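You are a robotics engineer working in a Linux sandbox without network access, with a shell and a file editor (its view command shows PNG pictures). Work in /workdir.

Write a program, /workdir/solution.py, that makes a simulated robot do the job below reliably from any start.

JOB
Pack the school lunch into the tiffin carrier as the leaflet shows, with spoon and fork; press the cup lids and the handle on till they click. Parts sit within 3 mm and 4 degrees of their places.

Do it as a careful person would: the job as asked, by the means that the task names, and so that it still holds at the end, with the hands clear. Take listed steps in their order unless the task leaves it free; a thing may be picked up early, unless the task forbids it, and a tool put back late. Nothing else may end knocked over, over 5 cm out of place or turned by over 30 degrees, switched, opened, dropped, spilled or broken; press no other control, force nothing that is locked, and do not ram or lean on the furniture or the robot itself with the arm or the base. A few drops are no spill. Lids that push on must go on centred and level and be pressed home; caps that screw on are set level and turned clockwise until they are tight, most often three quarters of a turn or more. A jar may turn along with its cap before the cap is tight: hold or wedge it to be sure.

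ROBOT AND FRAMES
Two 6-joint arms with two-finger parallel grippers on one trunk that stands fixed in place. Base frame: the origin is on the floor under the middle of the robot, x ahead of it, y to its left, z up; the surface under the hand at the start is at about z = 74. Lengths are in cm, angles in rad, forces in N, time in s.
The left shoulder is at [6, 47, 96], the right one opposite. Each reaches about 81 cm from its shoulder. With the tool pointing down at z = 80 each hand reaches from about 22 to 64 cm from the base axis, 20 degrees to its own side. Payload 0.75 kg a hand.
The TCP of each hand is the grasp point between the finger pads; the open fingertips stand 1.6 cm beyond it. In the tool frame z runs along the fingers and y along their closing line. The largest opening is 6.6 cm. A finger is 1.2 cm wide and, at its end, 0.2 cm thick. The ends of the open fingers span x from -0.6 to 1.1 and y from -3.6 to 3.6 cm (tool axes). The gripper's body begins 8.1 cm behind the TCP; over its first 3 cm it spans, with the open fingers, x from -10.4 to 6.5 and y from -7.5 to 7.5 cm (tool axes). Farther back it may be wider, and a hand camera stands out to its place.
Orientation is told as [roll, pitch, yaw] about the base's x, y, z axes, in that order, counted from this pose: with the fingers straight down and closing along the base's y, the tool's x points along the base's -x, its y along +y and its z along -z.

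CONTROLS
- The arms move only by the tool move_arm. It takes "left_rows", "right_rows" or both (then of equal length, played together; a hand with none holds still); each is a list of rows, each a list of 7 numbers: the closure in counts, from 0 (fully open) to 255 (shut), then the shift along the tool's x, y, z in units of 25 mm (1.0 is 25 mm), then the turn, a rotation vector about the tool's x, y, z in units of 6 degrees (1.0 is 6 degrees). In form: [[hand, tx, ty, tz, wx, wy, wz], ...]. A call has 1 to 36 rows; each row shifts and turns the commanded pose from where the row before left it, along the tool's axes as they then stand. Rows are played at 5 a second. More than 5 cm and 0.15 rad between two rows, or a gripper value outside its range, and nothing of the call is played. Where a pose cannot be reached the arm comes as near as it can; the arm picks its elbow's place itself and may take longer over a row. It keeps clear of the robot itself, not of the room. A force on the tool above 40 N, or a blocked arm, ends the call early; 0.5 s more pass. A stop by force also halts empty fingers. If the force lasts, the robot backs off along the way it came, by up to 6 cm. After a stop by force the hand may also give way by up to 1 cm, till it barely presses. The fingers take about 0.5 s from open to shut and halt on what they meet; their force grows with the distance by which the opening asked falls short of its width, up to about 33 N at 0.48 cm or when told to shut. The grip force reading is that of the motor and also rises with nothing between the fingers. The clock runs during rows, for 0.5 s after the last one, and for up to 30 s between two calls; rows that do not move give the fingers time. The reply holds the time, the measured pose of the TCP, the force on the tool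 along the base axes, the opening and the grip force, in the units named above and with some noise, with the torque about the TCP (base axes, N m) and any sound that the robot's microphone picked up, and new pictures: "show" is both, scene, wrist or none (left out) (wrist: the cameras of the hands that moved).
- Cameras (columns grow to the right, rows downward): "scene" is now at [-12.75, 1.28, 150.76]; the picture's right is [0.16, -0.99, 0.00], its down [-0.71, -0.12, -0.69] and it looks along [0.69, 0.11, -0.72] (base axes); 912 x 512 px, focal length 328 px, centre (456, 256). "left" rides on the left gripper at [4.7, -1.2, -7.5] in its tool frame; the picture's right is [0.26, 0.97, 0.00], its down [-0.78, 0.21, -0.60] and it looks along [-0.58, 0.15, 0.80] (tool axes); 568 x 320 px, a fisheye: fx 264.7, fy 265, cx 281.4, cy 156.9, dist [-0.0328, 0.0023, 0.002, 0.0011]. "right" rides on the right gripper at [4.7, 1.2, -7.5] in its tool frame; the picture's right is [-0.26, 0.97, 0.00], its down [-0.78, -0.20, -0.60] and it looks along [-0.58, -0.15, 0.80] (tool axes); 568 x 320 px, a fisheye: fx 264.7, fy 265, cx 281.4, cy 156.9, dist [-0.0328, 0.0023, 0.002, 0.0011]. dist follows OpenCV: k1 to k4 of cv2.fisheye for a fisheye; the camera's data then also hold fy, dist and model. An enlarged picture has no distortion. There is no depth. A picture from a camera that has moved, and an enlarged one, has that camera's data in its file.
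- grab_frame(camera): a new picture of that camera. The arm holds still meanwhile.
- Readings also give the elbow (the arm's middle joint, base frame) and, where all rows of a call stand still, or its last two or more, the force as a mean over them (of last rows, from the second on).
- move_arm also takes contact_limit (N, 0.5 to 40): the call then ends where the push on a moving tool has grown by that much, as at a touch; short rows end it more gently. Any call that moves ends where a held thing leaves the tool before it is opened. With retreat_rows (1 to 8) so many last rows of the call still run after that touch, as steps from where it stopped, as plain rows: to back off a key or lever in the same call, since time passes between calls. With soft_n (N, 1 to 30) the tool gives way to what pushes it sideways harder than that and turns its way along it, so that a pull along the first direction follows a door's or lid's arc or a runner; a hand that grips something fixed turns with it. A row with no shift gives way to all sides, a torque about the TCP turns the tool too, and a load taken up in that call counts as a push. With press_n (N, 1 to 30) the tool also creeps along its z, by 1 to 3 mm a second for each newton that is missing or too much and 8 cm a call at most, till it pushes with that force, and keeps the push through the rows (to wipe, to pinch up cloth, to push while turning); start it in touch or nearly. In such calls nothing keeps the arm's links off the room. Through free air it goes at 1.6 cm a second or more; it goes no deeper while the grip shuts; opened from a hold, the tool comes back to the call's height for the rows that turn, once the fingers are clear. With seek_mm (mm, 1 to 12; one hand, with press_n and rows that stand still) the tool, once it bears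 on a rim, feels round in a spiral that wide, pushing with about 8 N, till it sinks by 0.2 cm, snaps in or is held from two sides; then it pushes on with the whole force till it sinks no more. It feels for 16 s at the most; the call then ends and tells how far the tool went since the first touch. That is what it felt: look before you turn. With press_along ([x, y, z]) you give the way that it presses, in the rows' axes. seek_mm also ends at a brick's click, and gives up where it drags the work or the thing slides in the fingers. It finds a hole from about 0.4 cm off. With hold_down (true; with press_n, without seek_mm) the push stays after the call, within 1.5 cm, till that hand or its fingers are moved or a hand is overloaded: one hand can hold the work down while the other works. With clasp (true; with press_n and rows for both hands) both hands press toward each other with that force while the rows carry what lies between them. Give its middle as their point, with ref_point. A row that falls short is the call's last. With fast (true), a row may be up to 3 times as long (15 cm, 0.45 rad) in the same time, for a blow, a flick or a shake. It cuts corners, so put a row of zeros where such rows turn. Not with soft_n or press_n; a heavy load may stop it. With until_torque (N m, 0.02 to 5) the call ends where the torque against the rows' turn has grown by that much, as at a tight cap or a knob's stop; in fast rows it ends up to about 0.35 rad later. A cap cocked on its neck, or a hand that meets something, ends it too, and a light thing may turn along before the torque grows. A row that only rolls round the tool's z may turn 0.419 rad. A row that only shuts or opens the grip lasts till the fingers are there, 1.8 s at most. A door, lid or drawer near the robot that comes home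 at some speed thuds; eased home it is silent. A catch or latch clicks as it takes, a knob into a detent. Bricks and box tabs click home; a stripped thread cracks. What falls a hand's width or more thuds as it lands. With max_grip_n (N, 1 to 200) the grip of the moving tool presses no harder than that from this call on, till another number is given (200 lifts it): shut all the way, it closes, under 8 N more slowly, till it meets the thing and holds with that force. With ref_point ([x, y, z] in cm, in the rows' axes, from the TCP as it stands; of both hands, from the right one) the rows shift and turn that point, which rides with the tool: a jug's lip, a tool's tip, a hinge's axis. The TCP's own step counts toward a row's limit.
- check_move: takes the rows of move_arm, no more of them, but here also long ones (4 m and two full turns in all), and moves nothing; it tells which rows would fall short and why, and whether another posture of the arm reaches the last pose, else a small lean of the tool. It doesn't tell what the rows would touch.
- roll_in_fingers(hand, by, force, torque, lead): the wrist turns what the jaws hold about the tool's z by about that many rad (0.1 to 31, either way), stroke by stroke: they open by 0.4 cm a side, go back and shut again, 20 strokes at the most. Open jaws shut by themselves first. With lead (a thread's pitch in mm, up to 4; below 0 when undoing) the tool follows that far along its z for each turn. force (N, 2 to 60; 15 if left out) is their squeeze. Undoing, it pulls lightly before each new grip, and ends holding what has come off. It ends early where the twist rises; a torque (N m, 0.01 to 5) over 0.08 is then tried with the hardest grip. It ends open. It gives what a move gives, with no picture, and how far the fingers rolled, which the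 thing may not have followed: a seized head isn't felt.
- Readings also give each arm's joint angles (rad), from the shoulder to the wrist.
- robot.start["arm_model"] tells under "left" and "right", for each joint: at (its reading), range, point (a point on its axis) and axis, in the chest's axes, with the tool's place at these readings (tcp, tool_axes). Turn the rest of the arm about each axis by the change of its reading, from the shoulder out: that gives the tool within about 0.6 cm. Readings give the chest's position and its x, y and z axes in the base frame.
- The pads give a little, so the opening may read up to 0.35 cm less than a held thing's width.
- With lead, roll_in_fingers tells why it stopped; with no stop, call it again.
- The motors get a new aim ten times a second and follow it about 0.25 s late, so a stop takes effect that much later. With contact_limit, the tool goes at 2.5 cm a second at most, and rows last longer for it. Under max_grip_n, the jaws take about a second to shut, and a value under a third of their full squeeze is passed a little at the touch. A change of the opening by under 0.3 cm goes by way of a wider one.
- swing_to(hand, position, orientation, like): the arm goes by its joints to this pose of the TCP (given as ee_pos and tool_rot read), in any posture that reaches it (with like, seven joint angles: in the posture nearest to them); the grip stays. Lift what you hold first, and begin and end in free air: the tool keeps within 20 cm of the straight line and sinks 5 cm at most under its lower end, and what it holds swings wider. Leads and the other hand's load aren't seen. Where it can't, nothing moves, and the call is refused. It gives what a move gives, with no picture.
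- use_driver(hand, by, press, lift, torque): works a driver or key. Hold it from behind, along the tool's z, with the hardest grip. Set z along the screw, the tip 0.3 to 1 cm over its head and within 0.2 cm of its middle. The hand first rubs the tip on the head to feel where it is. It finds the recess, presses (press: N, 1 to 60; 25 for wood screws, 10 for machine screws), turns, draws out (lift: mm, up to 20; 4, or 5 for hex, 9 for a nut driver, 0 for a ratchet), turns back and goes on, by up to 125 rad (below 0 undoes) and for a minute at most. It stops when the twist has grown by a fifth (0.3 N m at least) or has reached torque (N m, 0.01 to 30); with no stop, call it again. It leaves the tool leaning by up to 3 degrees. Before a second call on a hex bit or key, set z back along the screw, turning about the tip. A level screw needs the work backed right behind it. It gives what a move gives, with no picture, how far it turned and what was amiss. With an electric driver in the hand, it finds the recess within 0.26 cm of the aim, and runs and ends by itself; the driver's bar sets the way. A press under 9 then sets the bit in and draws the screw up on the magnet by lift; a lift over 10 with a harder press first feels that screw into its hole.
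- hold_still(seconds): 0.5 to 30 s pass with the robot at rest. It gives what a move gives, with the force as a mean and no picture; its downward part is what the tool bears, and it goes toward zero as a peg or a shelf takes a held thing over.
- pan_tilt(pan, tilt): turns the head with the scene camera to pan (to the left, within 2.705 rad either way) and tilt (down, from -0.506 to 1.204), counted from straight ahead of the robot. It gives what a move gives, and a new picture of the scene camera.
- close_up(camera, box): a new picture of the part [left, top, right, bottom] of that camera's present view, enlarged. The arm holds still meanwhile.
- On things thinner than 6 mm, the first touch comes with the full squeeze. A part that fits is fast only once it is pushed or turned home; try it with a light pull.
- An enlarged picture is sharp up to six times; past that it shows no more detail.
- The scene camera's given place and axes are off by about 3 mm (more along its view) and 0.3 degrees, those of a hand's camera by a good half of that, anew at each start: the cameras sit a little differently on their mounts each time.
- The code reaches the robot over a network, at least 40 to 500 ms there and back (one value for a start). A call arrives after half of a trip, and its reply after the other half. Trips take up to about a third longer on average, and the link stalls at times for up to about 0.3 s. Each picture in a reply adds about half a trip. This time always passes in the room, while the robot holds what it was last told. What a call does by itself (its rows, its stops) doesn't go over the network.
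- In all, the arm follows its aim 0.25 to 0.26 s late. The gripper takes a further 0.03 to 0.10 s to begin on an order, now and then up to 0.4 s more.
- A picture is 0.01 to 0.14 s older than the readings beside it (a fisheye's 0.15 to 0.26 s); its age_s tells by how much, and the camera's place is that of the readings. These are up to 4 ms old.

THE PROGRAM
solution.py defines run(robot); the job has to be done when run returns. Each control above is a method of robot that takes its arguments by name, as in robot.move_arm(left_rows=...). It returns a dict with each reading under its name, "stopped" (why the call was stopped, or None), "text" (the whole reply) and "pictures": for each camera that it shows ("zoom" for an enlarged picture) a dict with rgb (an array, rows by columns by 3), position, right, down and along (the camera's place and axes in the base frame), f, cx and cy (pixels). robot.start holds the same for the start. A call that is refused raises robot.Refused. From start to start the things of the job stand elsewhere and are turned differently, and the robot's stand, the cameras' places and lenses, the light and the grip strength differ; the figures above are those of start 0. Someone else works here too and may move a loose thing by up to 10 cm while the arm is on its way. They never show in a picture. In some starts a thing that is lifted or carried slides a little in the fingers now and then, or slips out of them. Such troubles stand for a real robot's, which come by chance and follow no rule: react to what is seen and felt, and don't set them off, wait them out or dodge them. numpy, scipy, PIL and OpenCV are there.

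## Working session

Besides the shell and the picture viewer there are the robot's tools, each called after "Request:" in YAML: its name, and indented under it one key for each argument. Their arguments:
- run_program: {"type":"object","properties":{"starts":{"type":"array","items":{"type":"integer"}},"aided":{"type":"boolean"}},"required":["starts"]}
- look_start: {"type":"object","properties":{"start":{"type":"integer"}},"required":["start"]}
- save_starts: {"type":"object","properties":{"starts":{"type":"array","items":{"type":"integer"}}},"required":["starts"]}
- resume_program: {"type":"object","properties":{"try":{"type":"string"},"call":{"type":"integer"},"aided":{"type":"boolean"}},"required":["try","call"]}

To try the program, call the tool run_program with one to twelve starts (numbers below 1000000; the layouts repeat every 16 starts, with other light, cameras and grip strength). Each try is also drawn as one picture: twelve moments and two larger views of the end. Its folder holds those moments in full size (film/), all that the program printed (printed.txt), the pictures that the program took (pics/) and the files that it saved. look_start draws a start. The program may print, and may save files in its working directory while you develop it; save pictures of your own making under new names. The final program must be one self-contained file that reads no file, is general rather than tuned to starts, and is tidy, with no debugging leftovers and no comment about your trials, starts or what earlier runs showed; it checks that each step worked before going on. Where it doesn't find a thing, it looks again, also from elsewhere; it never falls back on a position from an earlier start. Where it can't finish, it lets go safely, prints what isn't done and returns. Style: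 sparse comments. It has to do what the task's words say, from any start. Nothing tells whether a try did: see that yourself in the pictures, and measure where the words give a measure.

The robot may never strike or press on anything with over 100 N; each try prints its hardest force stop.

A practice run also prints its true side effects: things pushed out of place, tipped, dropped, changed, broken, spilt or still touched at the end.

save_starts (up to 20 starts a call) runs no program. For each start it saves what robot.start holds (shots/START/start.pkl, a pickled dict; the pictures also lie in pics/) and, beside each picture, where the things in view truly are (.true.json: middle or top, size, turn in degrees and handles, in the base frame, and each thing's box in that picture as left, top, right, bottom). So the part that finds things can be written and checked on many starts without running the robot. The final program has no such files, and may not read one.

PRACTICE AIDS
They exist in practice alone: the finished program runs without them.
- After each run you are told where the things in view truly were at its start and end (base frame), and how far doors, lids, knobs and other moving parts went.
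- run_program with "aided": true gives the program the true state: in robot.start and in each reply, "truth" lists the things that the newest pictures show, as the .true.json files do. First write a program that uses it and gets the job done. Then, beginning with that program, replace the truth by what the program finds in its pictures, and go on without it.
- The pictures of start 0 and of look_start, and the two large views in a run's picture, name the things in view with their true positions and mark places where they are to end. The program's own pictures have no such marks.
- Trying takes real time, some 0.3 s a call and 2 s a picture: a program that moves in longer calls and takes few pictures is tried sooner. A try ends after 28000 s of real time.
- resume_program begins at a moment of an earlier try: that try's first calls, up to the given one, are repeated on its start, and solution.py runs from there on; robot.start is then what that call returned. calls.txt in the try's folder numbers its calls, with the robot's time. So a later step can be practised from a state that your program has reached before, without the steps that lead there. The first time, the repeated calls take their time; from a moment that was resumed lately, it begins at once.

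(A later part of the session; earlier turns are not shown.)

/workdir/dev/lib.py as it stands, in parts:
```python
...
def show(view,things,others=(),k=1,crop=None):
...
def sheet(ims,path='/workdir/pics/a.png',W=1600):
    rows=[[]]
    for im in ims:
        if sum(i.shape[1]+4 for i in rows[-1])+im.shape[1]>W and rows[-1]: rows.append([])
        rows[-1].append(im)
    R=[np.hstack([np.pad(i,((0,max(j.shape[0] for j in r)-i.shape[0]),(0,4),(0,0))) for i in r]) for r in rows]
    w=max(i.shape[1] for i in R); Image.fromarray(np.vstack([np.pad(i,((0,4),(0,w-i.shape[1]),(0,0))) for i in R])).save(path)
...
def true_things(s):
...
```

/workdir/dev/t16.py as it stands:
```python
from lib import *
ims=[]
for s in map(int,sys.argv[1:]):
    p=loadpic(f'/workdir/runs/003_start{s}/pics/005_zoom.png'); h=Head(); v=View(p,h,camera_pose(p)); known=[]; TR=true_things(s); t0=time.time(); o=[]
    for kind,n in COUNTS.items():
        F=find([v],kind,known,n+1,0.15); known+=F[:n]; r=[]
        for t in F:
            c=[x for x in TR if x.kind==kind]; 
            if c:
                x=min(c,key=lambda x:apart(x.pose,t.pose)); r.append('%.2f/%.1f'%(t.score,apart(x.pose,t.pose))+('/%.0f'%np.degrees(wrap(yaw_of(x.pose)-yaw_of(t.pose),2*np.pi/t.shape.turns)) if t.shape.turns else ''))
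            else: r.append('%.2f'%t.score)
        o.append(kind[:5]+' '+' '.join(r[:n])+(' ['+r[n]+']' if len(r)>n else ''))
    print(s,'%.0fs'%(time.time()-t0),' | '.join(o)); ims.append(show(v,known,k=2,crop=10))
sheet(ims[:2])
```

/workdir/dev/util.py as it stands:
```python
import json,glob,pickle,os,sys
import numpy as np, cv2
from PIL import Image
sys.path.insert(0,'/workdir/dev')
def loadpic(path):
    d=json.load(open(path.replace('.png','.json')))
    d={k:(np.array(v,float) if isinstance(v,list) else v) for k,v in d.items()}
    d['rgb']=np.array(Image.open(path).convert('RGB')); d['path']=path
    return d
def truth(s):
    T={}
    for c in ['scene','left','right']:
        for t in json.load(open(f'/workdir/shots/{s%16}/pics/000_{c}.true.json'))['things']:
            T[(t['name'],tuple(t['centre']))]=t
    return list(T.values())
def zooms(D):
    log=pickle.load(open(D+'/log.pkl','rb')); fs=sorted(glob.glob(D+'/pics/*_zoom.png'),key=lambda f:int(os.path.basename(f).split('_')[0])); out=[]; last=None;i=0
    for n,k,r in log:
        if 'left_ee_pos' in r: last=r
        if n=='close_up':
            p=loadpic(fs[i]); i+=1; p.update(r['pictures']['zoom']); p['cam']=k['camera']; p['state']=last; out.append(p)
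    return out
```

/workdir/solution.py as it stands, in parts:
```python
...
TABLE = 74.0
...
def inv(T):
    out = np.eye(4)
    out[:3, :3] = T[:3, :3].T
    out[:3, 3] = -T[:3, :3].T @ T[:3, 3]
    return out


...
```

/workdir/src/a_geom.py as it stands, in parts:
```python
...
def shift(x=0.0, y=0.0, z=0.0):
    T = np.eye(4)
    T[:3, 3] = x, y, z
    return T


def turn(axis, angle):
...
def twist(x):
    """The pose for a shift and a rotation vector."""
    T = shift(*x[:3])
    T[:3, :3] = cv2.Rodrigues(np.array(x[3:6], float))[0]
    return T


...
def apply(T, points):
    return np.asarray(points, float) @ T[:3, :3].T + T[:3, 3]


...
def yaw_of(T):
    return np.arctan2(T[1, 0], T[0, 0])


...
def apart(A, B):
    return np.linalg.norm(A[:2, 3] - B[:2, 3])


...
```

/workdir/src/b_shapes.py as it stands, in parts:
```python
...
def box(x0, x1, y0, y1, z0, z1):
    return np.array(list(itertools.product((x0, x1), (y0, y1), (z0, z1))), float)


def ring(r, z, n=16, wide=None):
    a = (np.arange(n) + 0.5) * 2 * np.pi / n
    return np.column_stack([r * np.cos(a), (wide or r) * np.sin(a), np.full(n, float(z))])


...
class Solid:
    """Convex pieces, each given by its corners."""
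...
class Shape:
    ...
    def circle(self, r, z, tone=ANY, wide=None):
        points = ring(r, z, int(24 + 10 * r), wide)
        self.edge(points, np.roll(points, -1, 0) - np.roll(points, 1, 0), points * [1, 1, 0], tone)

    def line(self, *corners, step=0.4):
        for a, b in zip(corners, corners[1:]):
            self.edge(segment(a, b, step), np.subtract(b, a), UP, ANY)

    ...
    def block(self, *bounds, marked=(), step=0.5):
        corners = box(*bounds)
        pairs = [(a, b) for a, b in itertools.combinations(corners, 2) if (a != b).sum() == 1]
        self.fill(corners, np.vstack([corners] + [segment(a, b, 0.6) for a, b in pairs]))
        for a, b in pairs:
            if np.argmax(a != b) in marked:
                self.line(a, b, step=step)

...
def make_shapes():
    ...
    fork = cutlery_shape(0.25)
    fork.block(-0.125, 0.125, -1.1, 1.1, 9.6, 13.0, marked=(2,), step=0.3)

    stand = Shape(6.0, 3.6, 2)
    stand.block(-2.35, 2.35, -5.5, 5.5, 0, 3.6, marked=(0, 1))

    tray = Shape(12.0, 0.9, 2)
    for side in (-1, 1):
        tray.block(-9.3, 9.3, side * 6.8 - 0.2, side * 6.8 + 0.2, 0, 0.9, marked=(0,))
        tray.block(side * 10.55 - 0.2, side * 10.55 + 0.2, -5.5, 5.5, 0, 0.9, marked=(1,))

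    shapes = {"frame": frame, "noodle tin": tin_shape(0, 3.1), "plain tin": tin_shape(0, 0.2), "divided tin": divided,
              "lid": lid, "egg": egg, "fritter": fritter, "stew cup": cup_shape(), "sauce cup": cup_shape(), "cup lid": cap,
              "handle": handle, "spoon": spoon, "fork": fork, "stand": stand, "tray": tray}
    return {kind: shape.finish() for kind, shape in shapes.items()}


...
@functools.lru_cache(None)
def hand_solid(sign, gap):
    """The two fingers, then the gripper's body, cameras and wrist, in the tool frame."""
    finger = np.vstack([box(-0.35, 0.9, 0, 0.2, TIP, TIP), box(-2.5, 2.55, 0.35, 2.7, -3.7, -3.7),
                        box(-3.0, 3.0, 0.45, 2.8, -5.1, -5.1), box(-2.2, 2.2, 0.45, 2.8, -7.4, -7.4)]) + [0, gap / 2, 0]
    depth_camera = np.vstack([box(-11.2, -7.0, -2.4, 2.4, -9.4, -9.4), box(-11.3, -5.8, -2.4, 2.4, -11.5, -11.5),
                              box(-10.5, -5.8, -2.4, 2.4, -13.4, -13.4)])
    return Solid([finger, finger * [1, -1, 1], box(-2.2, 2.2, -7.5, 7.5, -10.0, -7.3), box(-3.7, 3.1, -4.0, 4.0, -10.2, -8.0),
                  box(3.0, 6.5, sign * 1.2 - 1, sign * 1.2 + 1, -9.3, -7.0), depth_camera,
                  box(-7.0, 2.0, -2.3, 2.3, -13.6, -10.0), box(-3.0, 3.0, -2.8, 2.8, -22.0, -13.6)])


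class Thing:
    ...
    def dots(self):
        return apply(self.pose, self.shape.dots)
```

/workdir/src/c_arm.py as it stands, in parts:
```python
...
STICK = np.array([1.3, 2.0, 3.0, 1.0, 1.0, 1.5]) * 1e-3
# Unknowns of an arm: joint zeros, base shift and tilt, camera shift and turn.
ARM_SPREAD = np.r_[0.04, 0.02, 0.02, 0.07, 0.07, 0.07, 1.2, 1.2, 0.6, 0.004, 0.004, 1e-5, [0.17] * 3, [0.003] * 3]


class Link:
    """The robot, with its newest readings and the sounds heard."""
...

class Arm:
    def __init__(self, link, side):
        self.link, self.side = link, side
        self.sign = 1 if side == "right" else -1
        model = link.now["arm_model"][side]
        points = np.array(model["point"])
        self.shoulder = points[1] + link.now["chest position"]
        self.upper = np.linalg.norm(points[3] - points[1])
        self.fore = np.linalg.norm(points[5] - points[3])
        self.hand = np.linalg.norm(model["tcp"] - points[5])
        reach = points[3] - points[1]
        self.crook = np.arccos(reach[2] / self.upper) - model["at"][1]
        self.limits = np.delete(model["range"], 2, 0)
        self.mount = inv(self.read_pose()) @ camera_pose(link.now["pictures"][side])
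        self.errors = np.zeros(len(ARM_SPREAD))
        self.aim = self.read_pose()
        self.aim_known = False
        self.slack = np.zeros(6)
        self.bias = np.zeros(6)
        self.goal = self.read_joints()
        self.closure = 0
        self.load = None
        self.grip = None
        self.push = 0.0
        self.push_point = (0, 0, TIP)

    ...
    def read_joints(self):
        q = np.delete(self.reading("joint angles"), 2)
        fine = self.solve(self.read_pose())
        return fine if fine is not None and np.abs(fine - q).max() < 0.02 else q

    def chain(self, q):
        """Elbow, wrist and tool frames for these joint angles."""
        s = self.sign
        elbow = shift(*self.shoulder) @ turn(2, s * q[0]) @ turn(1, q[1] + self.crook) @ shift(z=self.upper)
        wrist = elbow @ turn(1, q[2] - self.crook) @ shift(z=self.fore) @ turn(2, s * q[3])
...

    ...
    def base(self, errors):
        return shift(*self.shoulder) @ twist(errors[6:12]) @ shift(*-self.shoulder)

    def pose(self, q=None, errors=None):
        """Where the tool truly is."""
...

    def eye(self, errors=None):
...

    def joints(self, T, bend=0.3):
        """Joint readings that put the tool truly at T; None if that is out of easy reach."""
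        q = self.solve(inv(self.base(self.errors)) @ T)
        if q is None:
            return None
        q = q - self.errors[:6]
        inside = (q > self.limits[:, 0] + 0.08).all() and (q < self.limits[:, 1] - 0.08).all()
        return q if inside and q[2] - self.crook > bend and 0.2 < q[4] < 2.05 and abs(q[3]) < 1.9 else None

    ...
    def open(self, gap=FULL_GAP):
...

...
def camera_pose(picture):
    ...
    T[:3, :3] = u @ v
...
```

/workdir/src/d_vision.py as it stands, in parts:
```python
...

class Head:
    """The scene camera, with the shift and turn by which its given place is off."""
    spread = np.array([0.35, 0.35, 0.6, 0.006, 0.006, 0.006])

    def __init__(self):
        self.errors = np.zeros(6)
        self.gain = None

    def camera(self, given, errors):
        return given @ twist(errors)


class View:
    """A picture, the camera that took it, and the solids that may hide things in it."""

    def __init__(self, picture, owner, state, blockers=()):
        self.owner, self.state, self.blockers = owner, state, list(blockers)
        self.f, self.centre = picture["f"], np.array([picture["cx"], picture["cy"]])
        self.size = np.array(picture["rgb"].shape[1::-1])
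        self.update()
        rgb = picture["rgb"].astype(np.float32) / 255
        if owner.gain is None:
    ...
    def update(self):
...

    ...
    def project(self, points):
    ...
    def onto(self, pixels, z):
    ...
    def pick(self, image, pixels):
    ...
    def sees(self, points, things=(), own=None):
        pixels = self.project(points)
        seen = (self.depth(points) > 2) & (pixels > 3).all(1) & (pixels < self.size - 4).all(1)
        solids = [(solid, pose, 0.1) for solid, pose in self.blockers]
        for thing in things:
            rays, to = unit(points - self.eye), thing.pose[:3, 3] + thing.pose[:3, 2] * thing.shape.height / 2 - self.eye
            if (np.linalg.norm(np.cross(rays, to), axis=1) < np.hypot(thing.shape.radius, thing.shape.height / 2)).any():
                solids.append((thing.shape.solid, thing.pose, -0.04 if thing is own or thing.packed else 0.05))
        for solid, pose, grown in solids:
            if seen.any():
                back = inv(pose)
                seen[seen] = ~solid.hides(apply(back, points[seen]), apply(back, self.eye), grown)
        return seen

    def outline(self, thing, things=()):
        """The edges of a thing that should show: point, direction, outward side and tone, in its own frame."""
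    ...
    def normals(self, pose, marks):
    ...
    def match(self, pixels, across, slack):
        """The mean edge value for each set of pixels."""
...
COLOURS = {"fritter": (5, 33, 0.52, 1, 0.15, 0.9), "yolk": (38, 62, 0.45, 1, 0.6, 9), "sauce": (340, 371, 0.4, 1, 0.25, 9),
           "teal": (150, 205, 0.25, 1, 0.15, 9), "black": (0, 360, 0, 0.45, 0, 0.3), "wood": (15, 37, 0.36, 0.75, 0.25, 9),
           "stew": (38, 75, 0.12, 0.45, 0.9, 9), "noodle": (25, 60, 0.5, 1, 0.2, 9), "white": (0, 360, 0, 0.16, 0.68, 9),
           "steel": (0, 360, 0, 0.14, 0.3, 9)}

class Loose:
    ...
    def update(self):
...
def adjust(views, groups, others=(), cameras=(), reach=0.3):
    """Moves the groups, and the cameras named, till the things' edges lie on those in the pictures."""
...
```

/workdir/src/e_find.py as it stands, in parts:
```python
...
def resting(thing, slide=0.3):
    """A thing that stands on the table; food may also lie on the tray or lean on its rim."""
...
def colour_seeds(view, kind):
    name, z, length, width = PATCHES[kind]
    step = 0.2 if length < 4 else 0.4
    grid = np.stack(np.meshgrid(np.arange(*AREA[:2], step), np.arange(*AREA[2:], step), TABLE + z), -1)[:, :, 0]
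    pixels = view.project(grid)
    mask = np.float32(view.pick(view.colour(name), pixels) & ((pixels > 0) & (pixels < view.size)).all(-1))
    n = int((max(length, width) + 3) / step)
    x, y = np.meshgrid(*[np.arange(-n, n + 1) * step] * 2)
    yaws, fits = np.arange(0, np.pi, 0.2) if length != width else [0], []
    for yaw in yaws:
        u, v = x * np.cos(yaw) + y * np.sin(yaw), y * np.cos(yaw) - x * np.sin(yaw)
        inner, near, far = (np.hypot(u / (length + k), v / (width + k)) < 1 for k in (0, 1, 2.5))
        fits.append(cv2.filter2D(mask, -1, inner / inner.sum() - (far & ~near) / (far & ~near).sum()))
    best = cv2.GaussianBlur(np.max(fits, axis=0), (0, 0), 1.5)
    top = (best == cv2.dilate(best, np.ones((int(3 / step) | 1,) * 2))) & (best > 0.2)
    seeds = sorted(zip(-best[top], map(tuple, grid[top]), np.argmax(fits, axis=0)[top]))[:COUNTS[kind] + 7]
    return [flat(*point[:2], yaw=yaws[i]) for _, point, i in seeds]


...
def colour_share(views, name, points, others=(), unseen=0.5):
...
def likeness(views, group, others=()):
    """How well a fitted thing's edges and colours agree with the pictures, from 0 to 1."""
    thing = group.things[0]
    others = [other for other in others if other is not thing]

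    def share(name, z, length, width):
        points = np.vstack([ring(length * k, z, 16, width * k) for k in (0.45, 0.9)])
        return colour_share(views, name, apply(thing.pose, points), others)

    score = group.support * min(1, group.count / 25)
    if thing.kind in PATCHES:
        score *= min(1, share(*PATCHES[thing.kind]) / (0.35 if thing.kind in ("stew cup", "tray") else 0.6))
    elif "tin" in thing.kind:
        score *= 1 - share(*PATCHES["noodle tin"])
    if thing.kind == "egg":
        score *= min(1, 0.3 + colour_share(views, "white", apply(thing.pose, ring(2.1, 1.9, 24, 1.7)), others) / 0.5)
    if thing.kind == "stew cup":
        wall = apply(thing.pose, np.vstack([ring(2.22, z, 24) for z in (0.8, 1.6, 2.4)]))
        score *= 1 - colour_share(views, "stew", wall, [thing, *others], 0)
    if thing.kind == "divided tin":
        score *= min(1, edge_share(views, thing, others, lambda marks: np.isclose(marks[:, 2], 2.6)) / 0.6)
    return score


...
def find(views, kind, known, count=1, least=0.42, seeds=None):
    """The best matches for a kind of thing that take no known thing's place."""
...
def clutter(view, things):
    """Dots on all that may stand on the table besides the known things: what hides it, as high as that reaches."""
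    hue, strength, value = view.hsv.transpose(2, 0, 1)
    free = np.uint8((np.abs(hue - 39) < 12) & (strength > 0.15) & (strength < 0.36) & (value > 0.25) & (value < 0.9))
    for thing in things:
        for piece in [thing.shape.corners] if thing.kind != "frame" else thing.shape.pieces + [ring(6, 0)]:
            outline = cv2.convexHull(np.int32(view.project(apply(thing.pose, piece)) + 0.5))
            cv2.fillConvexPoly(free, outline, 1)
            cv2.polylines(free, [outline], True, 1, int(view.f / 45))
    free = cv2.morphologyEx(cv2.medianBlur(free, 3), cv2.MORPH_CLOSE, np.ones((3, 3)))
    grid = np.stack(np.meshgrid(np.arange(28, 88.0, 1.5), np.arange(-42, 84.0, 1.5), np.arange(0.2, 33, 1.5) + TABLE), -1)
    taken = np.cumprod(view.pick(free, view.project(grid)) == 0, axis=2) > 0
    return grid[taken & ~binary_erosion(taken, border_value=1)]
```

```bash
cd /workdir/dev; cat > t17.py <<'E'
from lib import *
ims=[]
for s in (1,6,4):
    p=loadpic(f'/workdir/runs/003_start{s}/pics/005_zoom.png'); h=Head(); v=View(p,h,camera_pose(p)); known=[]
    for kind,n in COUNTS.items(): known+=find([v],kind,known,n,0.15)
    im=show(v,known,k=1)
    if s==4:
        p=loadpic(sorted(glob.glob(f'/workdir/runs/003_start{s}/pics/*scene.png'))[1]); w=View(p,h,camera_pose(p)); D=clutter(w,known); print(len(D))
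        im=show(w,[],k=1)
        for u,z in zip(w.project(D),D[:,2]): 
            if 0<u[0]<911 and 0<u[1]<511: im[int(u[1]),int(u[0])]=(255,0,0)
        top=np.zeros((512,600,3),np.uint8)
        for d in D[np.argsort(D[:,2])]: cv2.circle(top,(int((84-d[1])*4.7),int((90-d[0])*4.7)),3,(255,int(min(255,(d[2]-74)*10)),0),-1)
        for t in known:
            for d in t.dots(): top[int((90-d[0])*4.7),int((84-d[1])*4.7)]=(0,255,255)
        ims+=[im,top]
    else: ims.append(im)
sheet(ims,W=1850)
E
python3 t17.py; ls ../runs/003_start4/pics
```

```text
3437
000_left.json
000_left.png
000_right.json
000_right.png
000_scene.json
000_scene.png
003_scene.json
003_scene.png
004_zoom.json
004_zoom.png
005_zoom.json
005_zoom.png
006_zoom.json
006_zoom.png
```

View /workdir/pics/a.png

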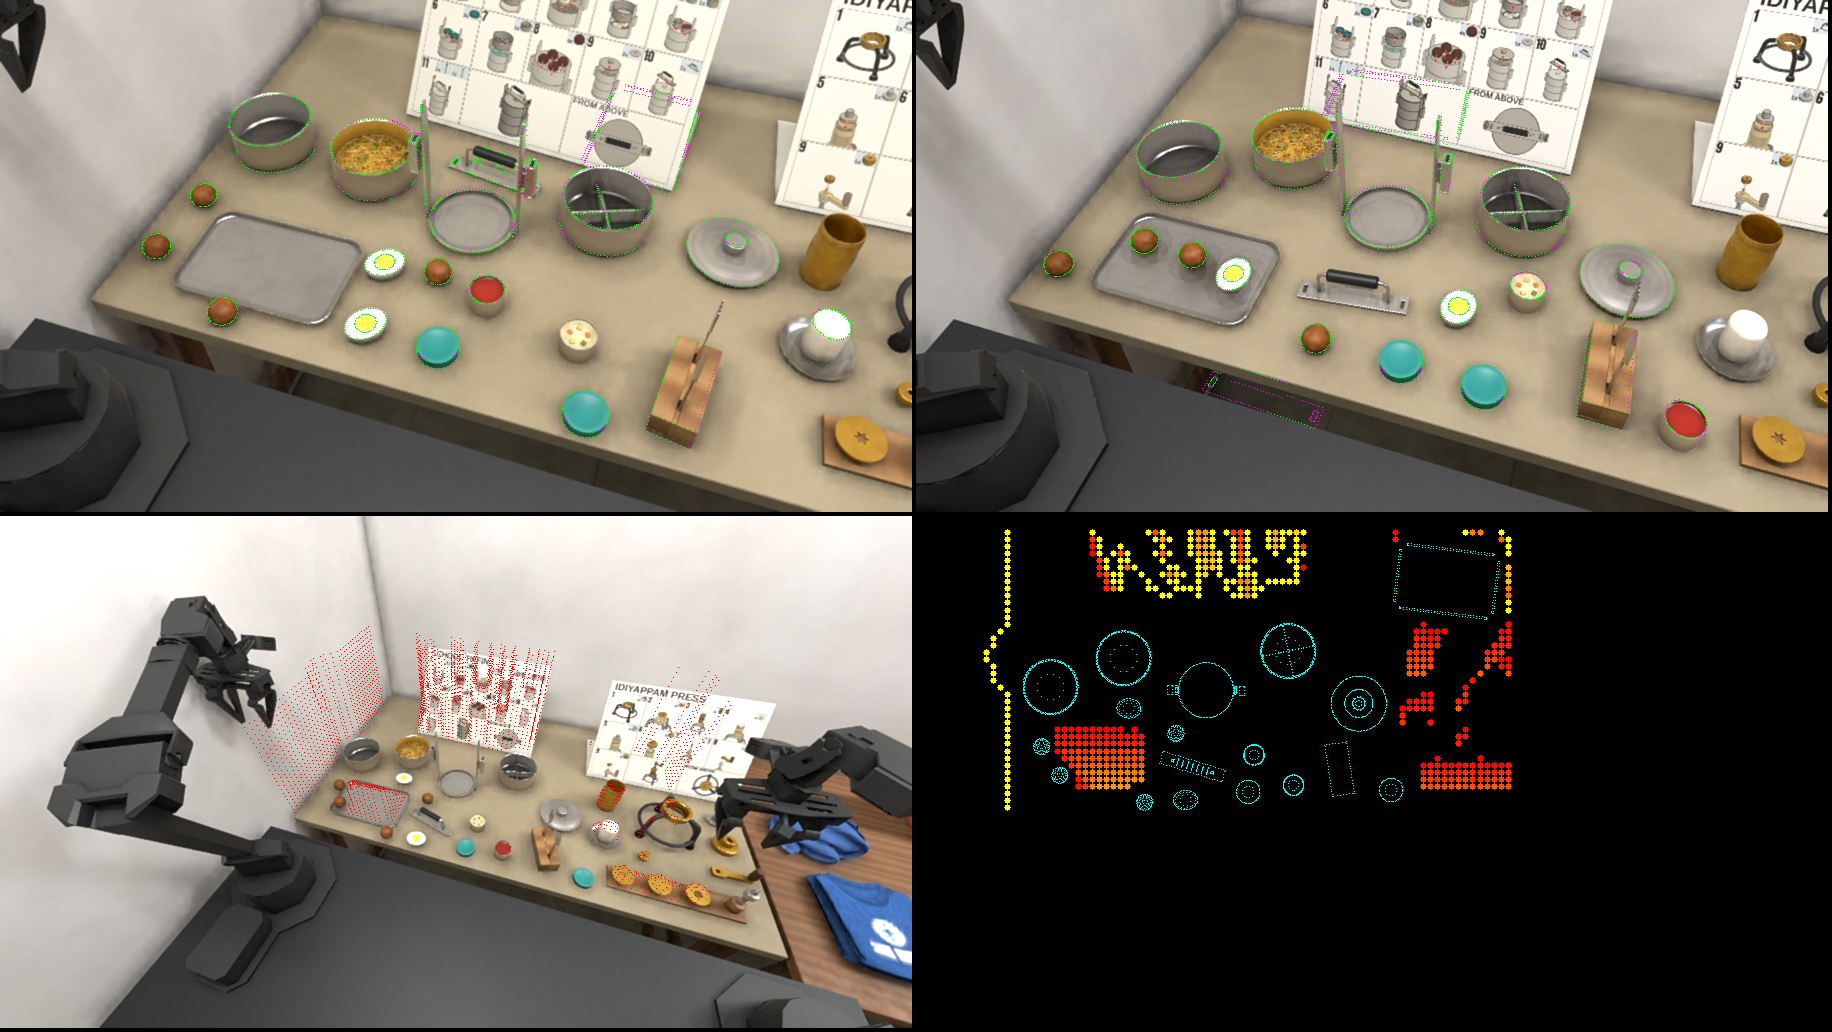

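```bash
cd /workdir/dev; cat > t18.py <<'E'
from lib import *
ims=[]
def rect(v,c,z,hx,hy,k=22):
    x=c[0]+hx-np.arange(int(2*hx*k))/k; y=c[1]+hy-np.arange(int(2*hy*k))/k
    G=np.stack(np.meshgrid(x,y,TABLE+z,indexing='ij'),-1)[:,:,0]
    im=np.clip(cv2.cvtColor(v.hsv,cv2.COLOR_HSV2RGB)*255,0,255).astype(np.uint8)
    o=cv2.remap(im,v.project(G).astype(np.float32),None,cv2.INTER_CUBIC)
    for a in np.arange(0,2*hx,2):
        for b in np.arange(0,2*hy,2): o[int(a*k):int(a*k)+2,int(b*k):int(b*k)+2]=(255,0,0)
    return o
for s in (1,6,5):
    p=loadpic(f'/workdir/runs/003_start{s}/pics/005_zoom.png'); h=Head(); v=View(p,h,camera_pose(p))
    c={1:(270,268),6:(270,268),5:(270,268)}[s]
    c=v.onto(c,74.9)[0]; ims.append(rect(v,c,0.9,10,13)); print(c, v.pick(v.hsv,v.project(c+np.array([[0,0,0],[3,3,0],[-3,-4,0],[-4,6,0]]))))
sheet(ims,W=1850)
E
python3 t18.py
```

```text
[37.11 44.49 74.9 ] [[36.76  0.13  0.64]
 [35.79  0.12  0.64]
 [35.52  0.12  0.64]
 [32.26  0.12  0.64]]
[37.28 44.49 74.9 ] [[26.33  0.23  0.33]
 [31.56  0.1   0.59]
 [29.    0.13  0.59]
 [33.68  0.11  0.63]]
[37.1  44.74 74.9 ] [[37.95  0.11  0.66]
 [36.65  0.12  0.58]
 [36.37  0.11  0.61]
 [37.61  0.12  0.65]]
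```

View /workdir/pics/a.png

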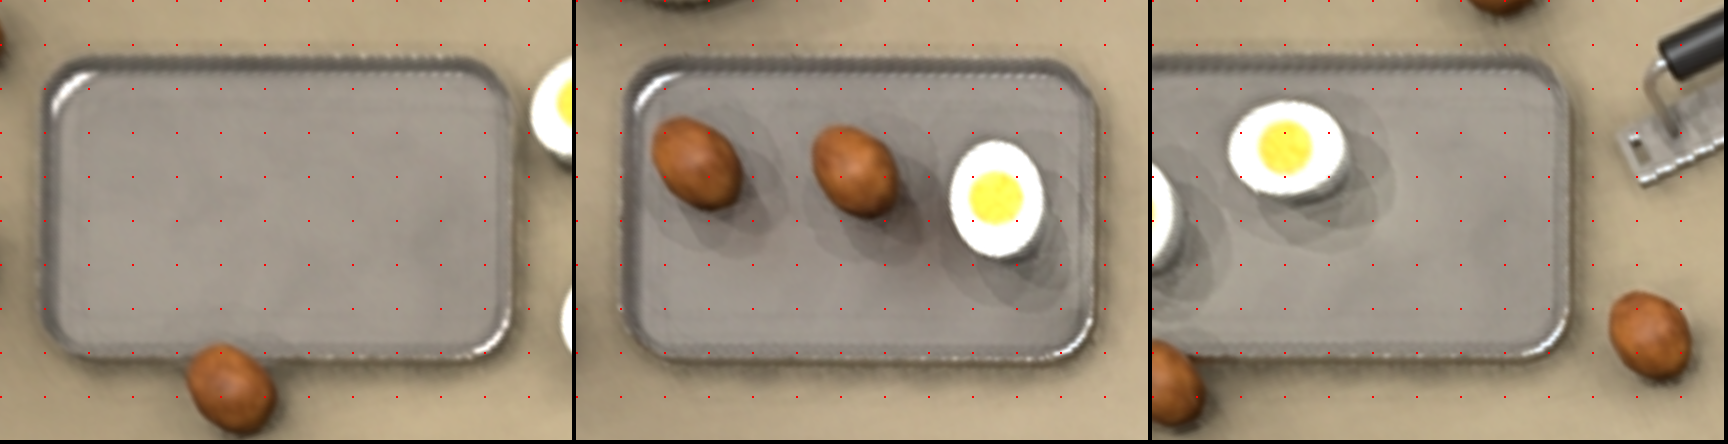

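```bash
cd /workdir; python3 - <<'E'
s=open('src/b_shapes.py').read()
s=s.replace("""        tray.block(-9.3, 9.3, side * 6.8 - 0.2, side * 6.8 + 0.2, 0, 0.9, marked=(0,))
        tray.block(side * 10.55 - 0.2, side * 10.55 + 0.2, -5.5, 5.5, 0, 0.9, marked=(1,))
""","""        tray.block(-9.8, 9.8, side * 6.7 - 0.25, side * 6.7 + 0.25, 0, 0.8)
        tray.block(side * 10.5 - 0.25, side * 10.5 + 0.25, -6.0, 6.0, 0, 0.8)
        tray.line((-8.5, side * 6.97, 0.7), (8.5, side * 6.97, 0.7))
        tray.line((side * 10.8, -4.8, 0.7), (side * 10.8, 4.8, 0.7))
""")
open('src/b_shapes.py','w').write(s)
s=open('src/d_vision.py').read()
s=s.replace('''"black": (0, 360, 0, 0.45, 0, 0.3)''','''"black": (0, 360, 0, 0.45, 0, 0.36)''')
s=s.replace('''"steel": (0, 360, 0, 0.14, 0.3, 9)}''','''"steel": (0, 360, 0, 0.155, 0.3, 9), "table": (27, 51, 0.16, 0.36, 0.25, 0.9)}''')
open('src/d_vision.py','w').write(s)
s=open('src/e_find.py').read()
s=s.replace("""    mask = np.float32(view.pick(view.colour(name), pixels) & ((pixels > 0) & (pixels < view.size)).all(-1))
""","""    mask, table = (np.float32(view.pick(view.colour(colour), pixels) & ((pixels > 0) & (pixels < view.size)).all(-1))
                   for colour in (name, "table"))
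""")
s=s.replace("""    best = cv2.GaussianBlur(np.max(fits, axis=0), (0, 0), 1.5)
""","""    on_table = np.minimum(cv2.GaussianBlur(table, (0, 0), (3 + width) / step) / 0.35, 1)
    best = cv2.GaussianBlur(np.max(fits, axis=0), (0, 0), 1.5) * on_table
""")
s=s.replace("""    score = group.support * min(1, group.count / 25)
""","""    score = 0.5 + group.support / 2 if thing.kind == "tray" else group.support * min(1, group.count / 25)
    length, width = thing.shape.corners.max(0)[:2] + 1
    around = apply(thing.pose, ring(length, 0, 40, width) * (1.15 if thing.kind == "tray" else 1))
    if thing.kind not in ("egg", "fritter"):
        score *= min(1, 0.3 + colour_share(views, "table", around, [thing, *others]) / 0.6)
""")
s=s.replace("""    if thing.kind == "stew cup":
        wall = apply(thing.pose, np.vstack([ring(2.22, z, 24) for z in (0.8, 1.6, 2.4)]))
        score *= 1 - colour_share(views, "stew", wall, [thing, *others], 0)
""","""    if thing.kind == "stew cup":
        wall = apply(thing.pose, np.vstack([ring(2.3, z, 24) for z in (1.0, 1.7, 2.4)]))
        score *= 1 - 0.7 * colour_share(views, "bright", wall, [thing, *others], 0)
""")
s=s.replace("""    hue, strength, value = view.hsv.transpose(2, 0, 1)
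    free = np.uint8((np.abs(hue - 39) < 12) & (strength > 0.15) & (strength < 0.36) & (value > 0.25) & (value < 0.9))
""","""    free = np.uint8(view.colour("table"))
""")
open('src/e_find.py','w').write(s)
s=open('src/d_vision.py').read()
s=s.replace('''"table": (27''','''"bright": (0, 360, 0, 1, 0.72, 9), "table": (27''')
open('src/d_vision.py','w').write(s)
E
(cd dev; python3 t16.py 0 1 3 4 > /tmp/a.txt & python3 t16.py 5 6 7 8 > /tmp/b.txt; wait; cat /tmp/a.txt /tmp/b.txt) | sed 's/\/[-0-9.]*\/[-0-9]*\]/]/g; s/\/[0-9.]*\]/]/g'
```

```text
0 12s frame 0.72/0.5/1 [0.30] | noodl 0.71/0.5 [0.25] | divid 0.76/0.5/1 [0.31] | plain 0.87/0.9 [0.63] | lid 0.94/0.5 | stand 0.68 [0.35] | handl 0.94/0.5/0 | egg 1.00/0.1/2 1.00/0.2/-1 | fritt 1.00/0.6 1.00/0.6 1.00/0.6 1.00/0.6 [0.23] | sauce 0.67/0.5 | stew  0.87/0.6 | cup l 0.88 0.85 | tray 0.80 [0.74]
1 12s frame 0.79/0.1/1 [0.30] | noodl 0.70/0.3 [0.21] | divid 0.78/0.1/-3 [0.16] | plain 0.92/0.4 [0.64] | lid 0.97/0.2 [0.32] | stand 0.76 [0.38] | handl 0.94/0.1/1 | egg 1.00/0.0/-2 1.00/0.1/6 [0.23] | fritt 1.00/0.1 1.00/0.1 1.00/0.1 1.00/0.0 [0.34] | sauce 0.84/0.0 | stew  0.86/0.1 [0.43] | cup l 0.90 0.88 | tray 0.77 [0.72]
3 14s frame 0.76/0.2/0 [0.29] | noodl 0.75/0.2 [0.23] | divid 0.72/0.2/-1 | plain 0.86/0.4 [0.54] | lid 0.96/0.3 | stand 0.78 [0.39] | handl 0.86/0.1/1 [0.18] | egg 1.00/0.0/0 0.99/0.2/-1 [0.37] | fritt 1.00/0.0 1.00/0.2 1.00/0.5 0.95/0.3 [0.33] | sauce 0.90/0.2 | stew  0.92/0.3 | cup l 0.89 0.88 | tray 0.82 [0.72]
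4 14s frame 0.75/0.2/1 [0.34] | noodl 0.75/0.4 [0.23] | divid 0.80/0.3/1 [0.18] | plain 0.90/0.3 [0.60] | lid 0.93/0.2 | stand 0.41 [0.36] | handl 0.96/0.1/-0 [0.17] | egg 1.00/0.2/2 1.00/0.2/1 [0.37] | fritt 1.00/0.2 1.00/0.2 1.00/0.3 0.98/0.4 [0.18] | sauce 0.77/0.1 | stew  0.89/0.2 | cup l 0.93 0.90 | tray 0.91 [0.76]
5 11s frame 0.90/0.5/-0 [0.41] | noodl 0.73/0.6 [0.26] | divid 0.78/0.5/-1 [0.26] | plain 0.91/0.8 [0.62] | lid 0.96/0.6 | stand 0.75 | handl 0.94/0.4/0 [0.21] | egg 1.00/0.4/-1 1.00/0.4/-1 | fritt 1.00/0.4 1.00/0.5 1.00/0.5 0.97/0.5 [0.20] | sauce 0.86/0.5 | stew  0.93/0.4 | cup l 0.92 0.88 | tray 0.91 [0.80]
6 11s frame 0.79/0.5/1 [0.38] | noodl 0.76/0.6 [0.22] | divid 0.83/0.4/-2 | plain 0.86/0.5 | lid 0.92/0.4 [0.31] | stand 0.78 [0.38] | handl 0.88/0.3/0 | egg 1.00/0.3/-4 1.00/0.4/-2 [0.30] | fritt 1.00/0.3 1.00/0.4 1.00/0.5 1.00/0.5 [0.32] | sauce 0.81/0.4 | stew  0.73/0.4 | cup l 0.92 0.88 | tray 0.78 [0.72]
7 15s frame 0.72/0.6/1 [0.37] | noodl 0.66/0.4 [0.23] | divid 0.80/0.8/-2 | plain 0.88/0.5 [0.58] | lid 0.97/0.8 | stand 0.78 [0.40] | handl 0.90/0.7/-0 | egg 1.00/0.6/-6 0.99/0.8/5 [0.40] | fritt 1.00/0.8 1.00/0.7 0.98/0.6 0.98/0.6 [0.57] | sauce 0.72/0.6 | stew  0.91/0.6 | cup l 0.93 0.86 | tray 0.95 [0.80]
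8 14s frame 0.85/0.7/0 [0.36] | noodl 0.61/0.9 [0.24] | divid 0.61/0.6/1 [0.34] | plain 0.85/1.0 [0.52] | lid 0.90/0.5 | stand 0.73 [0.39] | handl 0.96/0.5/0 | egg 1.00/0.5/-0 1.00/0.3/4 | fritt 1.00/0.6 1.00/0.8 1.00/0.6 1.00/0.3 [0.26] | sauce 0.59/0.6 | stew  0.86/0.6 | cup l 0.86 0.84 | tray 0.85 [0.80]
```

```bash
cd /workdir; python3 - <<'E'
s=open('src/b_shapes.py').read()
s=s.replace('''def hand_solid(sign, gap):
    """The two fingers, then the gripper's body, cameras and wrist, in the tool frame."""''','''def hand_solid(sign, gap, pieces=8):
    """The two fingers, then the gripper's body, cameras and wrist, in the tool frame."""''')
s=s.replace("box(-3.0, 3.0, -2.8, 2.8, -22.0, -13.6)])","box(-3.0, 3.0, -2.8, 2.8, -22.0, -13.6)][:pieces])\n\n\nLIMB = Solid([box(-3, 3, -3, 3, -31, 2)])")
open('src/b_shapes.py','w').write(s)
s=open('src/c_arm.py').read()
s=s.replace('''# Unknowns of an arm: joint zeros, base shift and tilt, camera shift and turn.
ARM_SPREAD = np.r_[0.04, 0.02, 0.02, 0.07, 0.07, 0.07, 1.2, 1.2, 0.6, 0.004, 0.004, 1e-5, [0.17] * 3, [0.003] * 3]
''','')
s=s.replace('''class Arm:
''','''class Arm:
    # The likely size of an arm's errors: joint zeros, base shift and tilt, camera shift and turn.
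    spread = np.r_[0.04, 0.02, 0.02, 0.07, 0.07, 0.07, 1.2, 1.2, 0.6, 0.004, 0.004, 1e-5, [0.17] * 3, [0.003] * 3]

''')
s=s.replace("        self.errors = np.zeros(len(ARM_SPREAD))\n","        self.errors = np.zeros(len(self.spread))\n        self.nudge = np.eye(4)\n        self.gain = None\n")
s=s.replace("return shift(*self.shoulder) @ twist(errors[6:12]) @ shift(*-self.shoulder)","return self.nudge @ shift(*self.shoulder) @ twist(errors[6:12]) @ shift(*-self.shoulder)")
s=s.replace('''    def joints(self, T, bend=0.3):''','''    def camera(self, q, errors):
        return self.pose(q, errors) @ self.eye(errors)

    def solid(self, gap=None, pieces=8):
        return hand_solid(self.sign, round(self.gap if gap is None else gap, 1), pieces)

    def body(self):
        """The solids that make up the arm, and their poses."""
        q = self.read_joints()
        elbow, wrist, _ = (self.base(self.errors) @ T for T in self.chain(q + self.errors[:6]))
        return [(LIMB, elbow), (LIMB, wrist), (self.solid(), self.pose(q))]

    def joints(self, T, bend=0.3):''')
open('src/c_arm.py','w').write(s)
s=open('src/d_vision.py').read()
s=s.replace('''class Head:
    """The scene camera, with the shift and turn by which its given place is off."""
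    spread = np.array([0.35, 0.35, 0.6, 0.006, 0.006, 0.006])

    def __init__(self):
        self.errors = np.zeros(6)
        self.gain = None
''','''class Camera:
    """A camera with the shift and turn by which its given place is off."""

    def __init__(self, spread, gain=None):
        self.spread, self.gain = np.array(spread), gain
        self.errors = np.zeros(6)
''')
s=s.replace('''"""A picture, the camera that took it, and the solids that may hide things in it."""''','''"""A picture, the camera that took it, and the solids, placed from that camera, that may hide things in it."""''')
s=s.replace("solids = [(solid, pose, 0.1) for solid, pose in self.blockers]","solids = [(solid, self.pose @ pose, 0.1) for solid, pose in self.blockers]")
s+='''

def aim_roughly(view, things, reach):
    """Points of the things, and where the picture shows them if its camera is turned by up to `reach`."""
    marks = [view.normals(thing.pose, view.outline(thing, things)) for thing in things]
    points, across = (np.vstack([mark[i] for mark in marks]) for i in (0, 2))
    points, across = points[::len(points) // 300 + 1], across[::len(points) // 300 + 1]
    local, best = apply(inv(view.pose), points), np.zeros(3)
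    for span in (reach, reach / 5):
        steps = np.linspace(-span, span, 21)
        turns = best + np.stack(np.meshgrid(steps, steps, steps[2::4] * 0.8), -1).reshape(-1, 3)
        rays = local @ Rotation.from_rotvec(turns).as_matrix()
        pixels = view.centre + view.f * rays[..., :2] / rays[..., 2:]
        scores = view.match(pixels, across, max(3, span * view.f / 6))
        best = turns[scores.argmax()]
    return points[::10], pixels[scores.argmax()][::10]


def calibrate_roughly(arm, views, things):
    for reach in (0.16, 0.06):
        matches = [aim_roughly(view, things, reach) for view in views]

        def misfit(errors):
            arm.errors = errors * arm.spread
            misses = []
            for view, (points, pixels) in zip(views, matches):
                view.update()
                miss = (view.project(points) - pixels).ravel() / 4
                misses.append(miss / (1 + np.mean(miss ** 2)) ** 0.4)
            return np.concatenate([errors, *misses])
        misfit(least_squares(misfit, arm.errors / arm.spread, max_nfev=30).x)
'''
open('src/d_vision.py','w').write(s)
E
cat >> dev/lib.py <<'E'
def Head(): return Camera([0.35, 0.35, 0.6, 0.006, 0.006, 0.006])
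class FakeRobot:
    class Refused(Exception): pass
    def __init__(s,start): s.start=start
E
cat > dev/t19.py <<'E'
from lib import *
s=int(sys.argv[1]); D=f'/workdir/runs/005_start{s}'; Z=zooms(D); log=pickle.load(open(D+'/log.pkl','rb'))
link=Link(FakeRobot(log[0][2])); A=Arm(link,'left')
h=Head()
if s==6: p=loadpic(f'/workdir/runs/003_start{s}/pics/005_zoom.png')
else: p=min([z for z in Z if z['cam']=='scene'],key=lambda z:z['f'])
print(p['f']); v=View(p,h,camera_pose(p)); known=[]
for kind,n in COUNTS.items(): known+=find([v],kind,known,n,0.35)
print(len(known))
H=[z for z in Z if z['cam']=='left'][-36:]; V=[]
for z in H:
    link.now=z['state']; V.append(View(z,A,A.read_joints(),[(A.solid(pieces=3),inv(A.eye()))]))
for sel in (V[0::5],V[2::5],V):
    A.errors=A.errors*0; h.errors*=0; v.update(); [w.update() for w in V]; t0=time.time(); P=[t.pose for t in known]
    calibrate_roughly(A,sel,known); t1=time.time(); print(np.degrees(A.errors[:6]),A.errors[6:9])
    G=[resting(t,1.0) for t in known]
    adjust([v,*sel],G,cameras=[h,A],reach=0.8); print('%.0f %.0f'%(t1-t0,time.time()-t1),np.degrees(A.errors[:6]),A.errors[6:9],np.degrees(A.errors[9:11]),A.errors[12:15],np.degrees(A.errors[15:]))
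    TR=true_things(s); o=[]
    for g in G:
        t=g.things[0]; c=[x for x in TR if x.kind==t.kind]
        if c: x=min(c,key=lambda x:apart(x.pose,t.pose)); o.append('%s %.2f/%.2f'%(t.kind[:4],g.support,apart(x.pose,t.pose)))
        else: o.append('%s %.2f'%(t.kind[:4],g.support))
    print(' '.join(o)); print(A.pose(np.array([.5,.6,.9,0,1.5,.3]))[:3,3],A.camera(np.array([.5,.6,.9,0,1.5,.3]),A.errors)[:3,3])
    if sel is not V:
        for t,T in zip(known,P): t.pose=T
pickle.dump((A.errors,h.errors,[(t.kind,t.pose) for t in known]),open(f'calc{s}.pkl','wb'))
sheet([show(w,known) for w in V[1::6]],W=1750)
E
cd dev; python3 t19.py 2 > /tmp/a.txt 2>&1 & python3 t19.py 6 > /tmp/b.txt 2>&1; wait; cat /tmp/a.txt /tmp/b.txt
```

```text
numpy/_core/fromnumeric.py:3860: RuntimeWarning: Mean of empty slice.
  return _methods._mean(a, axis=axis, dtype=dtype,
numpy/_core/_methods.py:136: RuntimeWarning: invalid value encountered in divide
  ret = um.true_divide(
1133.5
0
Traceback (most recent call last):
  File "/workdir/dev/t19.py", line 15, in <module>
    calibrate_roughly(A,sel,known); t1=time.time(); print(np.degrees(A.errors[:6]),A.errors[6:9])
    ~~~~~~~~~~~~~~~~~^^^^^^^^^^^^^
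  File "/workdir/src/d_vision.py", line 260, in calibrate_roughly
    matches = [aim_roughly(view, things, reach) for view in views]
               ~~~~~~~~~~~^^^^^^^^^^^^^^^^^^^^^
  File "/workdir/src/d_vision.py", line 245, in aim_roughly
    points, across = (np.vstack([mark[i] for mark in marks]) for i in (0, 2))
    ^^^^^^^^^^^^^^
  File "/workdir/src/d_vision.py", line 245, in <genexpr>
    points, across = (np.vstack([mark[i] for mark in marks]) for i in (0, 2))
                      ~~~~~~~~~^^^^^^^^^^^^^^^^^^^^^^^^^^^^^
ValueError: need at least one array to concatenate
756.2
18
[ 0.11 -0.21  0.13  1.93 -3.39  0.04] [-0.71  0.23  0.03]
9 6 [-0.31 -0.46  0.2   2.32 -3.85 -0.32] [-1.03  0.1   0.29] [0.57 0.11] [ 0.11 -0.14 -0.08] [ 0.1  -0.11 -0.1 ]
fram 0.78/0.44 nood 0.64/0.60 divi 0.66/0.42 plai 0.69/0.57 lid 0.86/0.50 stan 0.86 hand 0.95/0.30 egg 0.88/0.26 egg 0.79/0.31 frit 0.82/0.20 frit 0.98/0.40 frit 0.86/0.38 frit 0.80/0.32 sauc 0.86/0.46 stew 0.77/0.34 cup  0.77 cup  0.75 tray 0.55
[ 53.75  19.88 100.23] [ 47.58  20.63 106.8 ]
[-0.06  0.56 -0.46  2.01 -3.25 -0.07] [-0.82  0.08  0.02]
7 4 [-0.29 -0.17  0.3   2.36 -4.15 -0.32] [-1.04  0.22  0.55] [0.26 0.14] [ 0.04 -0.31 -0.12] [-0.11  0.06  0.04]
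fram 0.76/0.48 nood 0.70/0.65 divi 0.72/0.49 plai 0.69/0.55 lid 0.81/0.59 stan 0.75 hand 0.91/0.34 egg 0.89/0.32 egg 0.86/0.18 frit 0.96/0.26 frit 0.93/0.31 frit 0.82/0.38 frit 0.78/0.33 sauc 0.79/0.55 stew 0.71/0.38 cup  0.72 cup  0.77 tray 0.38
[ 53.8   19.95 100.3 ] [ 47.5   20.64 106.79]
[ 0.03 -0.05 -0.34  2.   -3.   -0.1 ] [-0.68  0.16 -0.3 ]
24 16 [-0.3   0.    0.11  2.26 -3.86 -0.25] [-1.03  0.11  0.33] [ 0.23 -0.06] [ 0.1  -0.24 -0.14] [-0.1  -0.07 -0.06]
fram 0.76/0.45 nood 0.63/0.63 divi 0.66/0.45 plai 0.67/0.52 lid 0.78/0.47 stan 0.78 hand 0.88/0.35 egg 0.86/0.27 egg 0.76/0.29 frit 0.80/0.28 frit 0.87/0.36 frit 0.71/0.37 frit 0.68/0.35 sauc 0.68/0.44 stew 0.70/0.32 cup  0.67 cup  0.71 tray 0.49
[ 53.79  19.89 100.19] [ 47.52  20.63 106.74]
```

```bash
cd /workdir/dev; cat > t20.py <<'E'
from lib import *
p=loadpic('/workdir/runs/003_start0/pics/005_zoom.png'); v=View(p,Head(),camera_pose(p)); print(v.onto([[450,465],[200,370],[40,323],[590,510],[190,450],[130,365]],83.3), v.onto([[90,302],[320,15],[850,505]],74))
print(open('/workdir/runs/003_start0/calls.txt').read()[:900])
for s in range(16):
    d=pickle.load(open(f'/workdir/shots/{s}/start.pkl','rb')); print(s,d['left_ee_pos'],d['right_ee_pos'],d['head pan, tilt'],end=' | ')
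    print(' '.join('%s(%.0f,%.0f,%.0f)'%(t.kind[:2],*t.pose[:2,3],np.degrees(yaw_of(t.pose))) for t in true_things(s) if t.kind in('frame','spoon','fork')))
E
python3 t20.py
```

```text
[[15.62 13.18 83.3 ]
 [17.53 40.47 83.3 ]
 [17.48 59.79 83.3 ]
 [15.39  0.08 83.3 ]
 [ 9.78 36.83 83.3 ]
 [15.93 47.59 83.3 ]] [[ 26.12  63.88  74.  ]
 [ 93.31  64.18  74.  ]
 [ 27.58 -25.19  74.  ]]
1 1.9 s swing_to
2 4.0 s swing_to
3 5.2 s pan_tilt
4 5.3 s close_up
5 5.5 s close_up
6 5.6 s close_up

0 [34.55, 23.54, 108.61] [34.89, -4.69, 98.72] [0.161, 0.803] | fr(53,22,-90) sp(31,-9,-105) fo(37,-11,-105)
1 [35.13, 44.72, 106.96] [35.1, -0.77, 98.64] [0.332, 0.834] | fr(53,22,-90) sp(32,-7,-99) fo(38,-8,-99)
2 [30.48, 28.77, 111.51] [28.72, -1.27, 106.22] [0.201, 0.796] | fr(53,22,-90) sp(35,-12,-88) fo(41,-12,-88)
3 [43.3, 37.22, 106.74] [35.1, 0.03, 98.58] [0.061, 0.787] | fr(53,22,-90) sp(35,-8,-89) fo(41,-8,-89)
4 [38.74, 32.5, 107.09] [34.49, -6.72, 98.7] [0.089, 0.939] | fr(53,22,-90) sp(34,-8,-72) fo(40,-6,-72)
5 [41.71, 41.06, 106.06] [34.79, -4.93, 98.85] [0.508, 0.953] | fr(58,27,175) sp(36,-2,-104) fo(42,-4,-104)
6 [43.03, 38.05, 106.93] [35.09, -1.81, 98.67] [0.223, 0.956] | fr(54,23,-88) sp(34,-8,-90) fo(41,-8,-90)
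7 [36.45, 20.51, 101.68] [34.35, -7.59, 101.22] [0.377, 0.915] | fr(54,23,-89) sp(31,-10,-89) fo(37,-10,-89)
8 [38.26, 26.5, 102.06] [35.06, -2.76, 98.78] [0.497, 0.937] | fr(51,22,6) sp(36,-8,-91) fo(42,-8,-91)
9 [29.04, 20.46, 110.6] [35.1, -0.44, 98.57] [0.396, 0.876] | fr(56,23,-89) sp(34,-6,-102) fo(41,-8,-102)
10 [32.75, 26.12, 108.66] [28.63, -2.79, 103.3] [0.278, 0.984] | fr(54,23,-91) sp(34,-6,-91) fo(41,-6,-91)
11 [36.7, 29.46, 104.46] [28.47, -4.3, 104.63] [0.438, 0.881] | fr(58,23,-92) sp(37,-7,-95) fo(44,-7,-95)
12 [31.5, 27.64, 110.04] [35.05, -2.12, 98.64] [0.522, 0.929] | fr(53,22,-90) sp(34,-11,-69) fo(40,-9,-69)
13 [33.95, 36.46, 101.29] [28.73, -0.79, 103.7] [0.147, 0.918] | fr(52,22,1) sp(36,-5,-107) fo(42,-7,-107)
14 [32.77, 32.03, 105.01] [28.72, 0.78, 101.61] [0.141, 0.869] | fr(53,22,-90) sp(33,-7,-94) fo(40,-7,-94)
15 [41.19, 29.5, 102.91] [28.7, -1.15, 103.76] [0.503, 0.93] | fr(53,22,-90) sp(35,-7,-68) fo(41,-4,-68)
```

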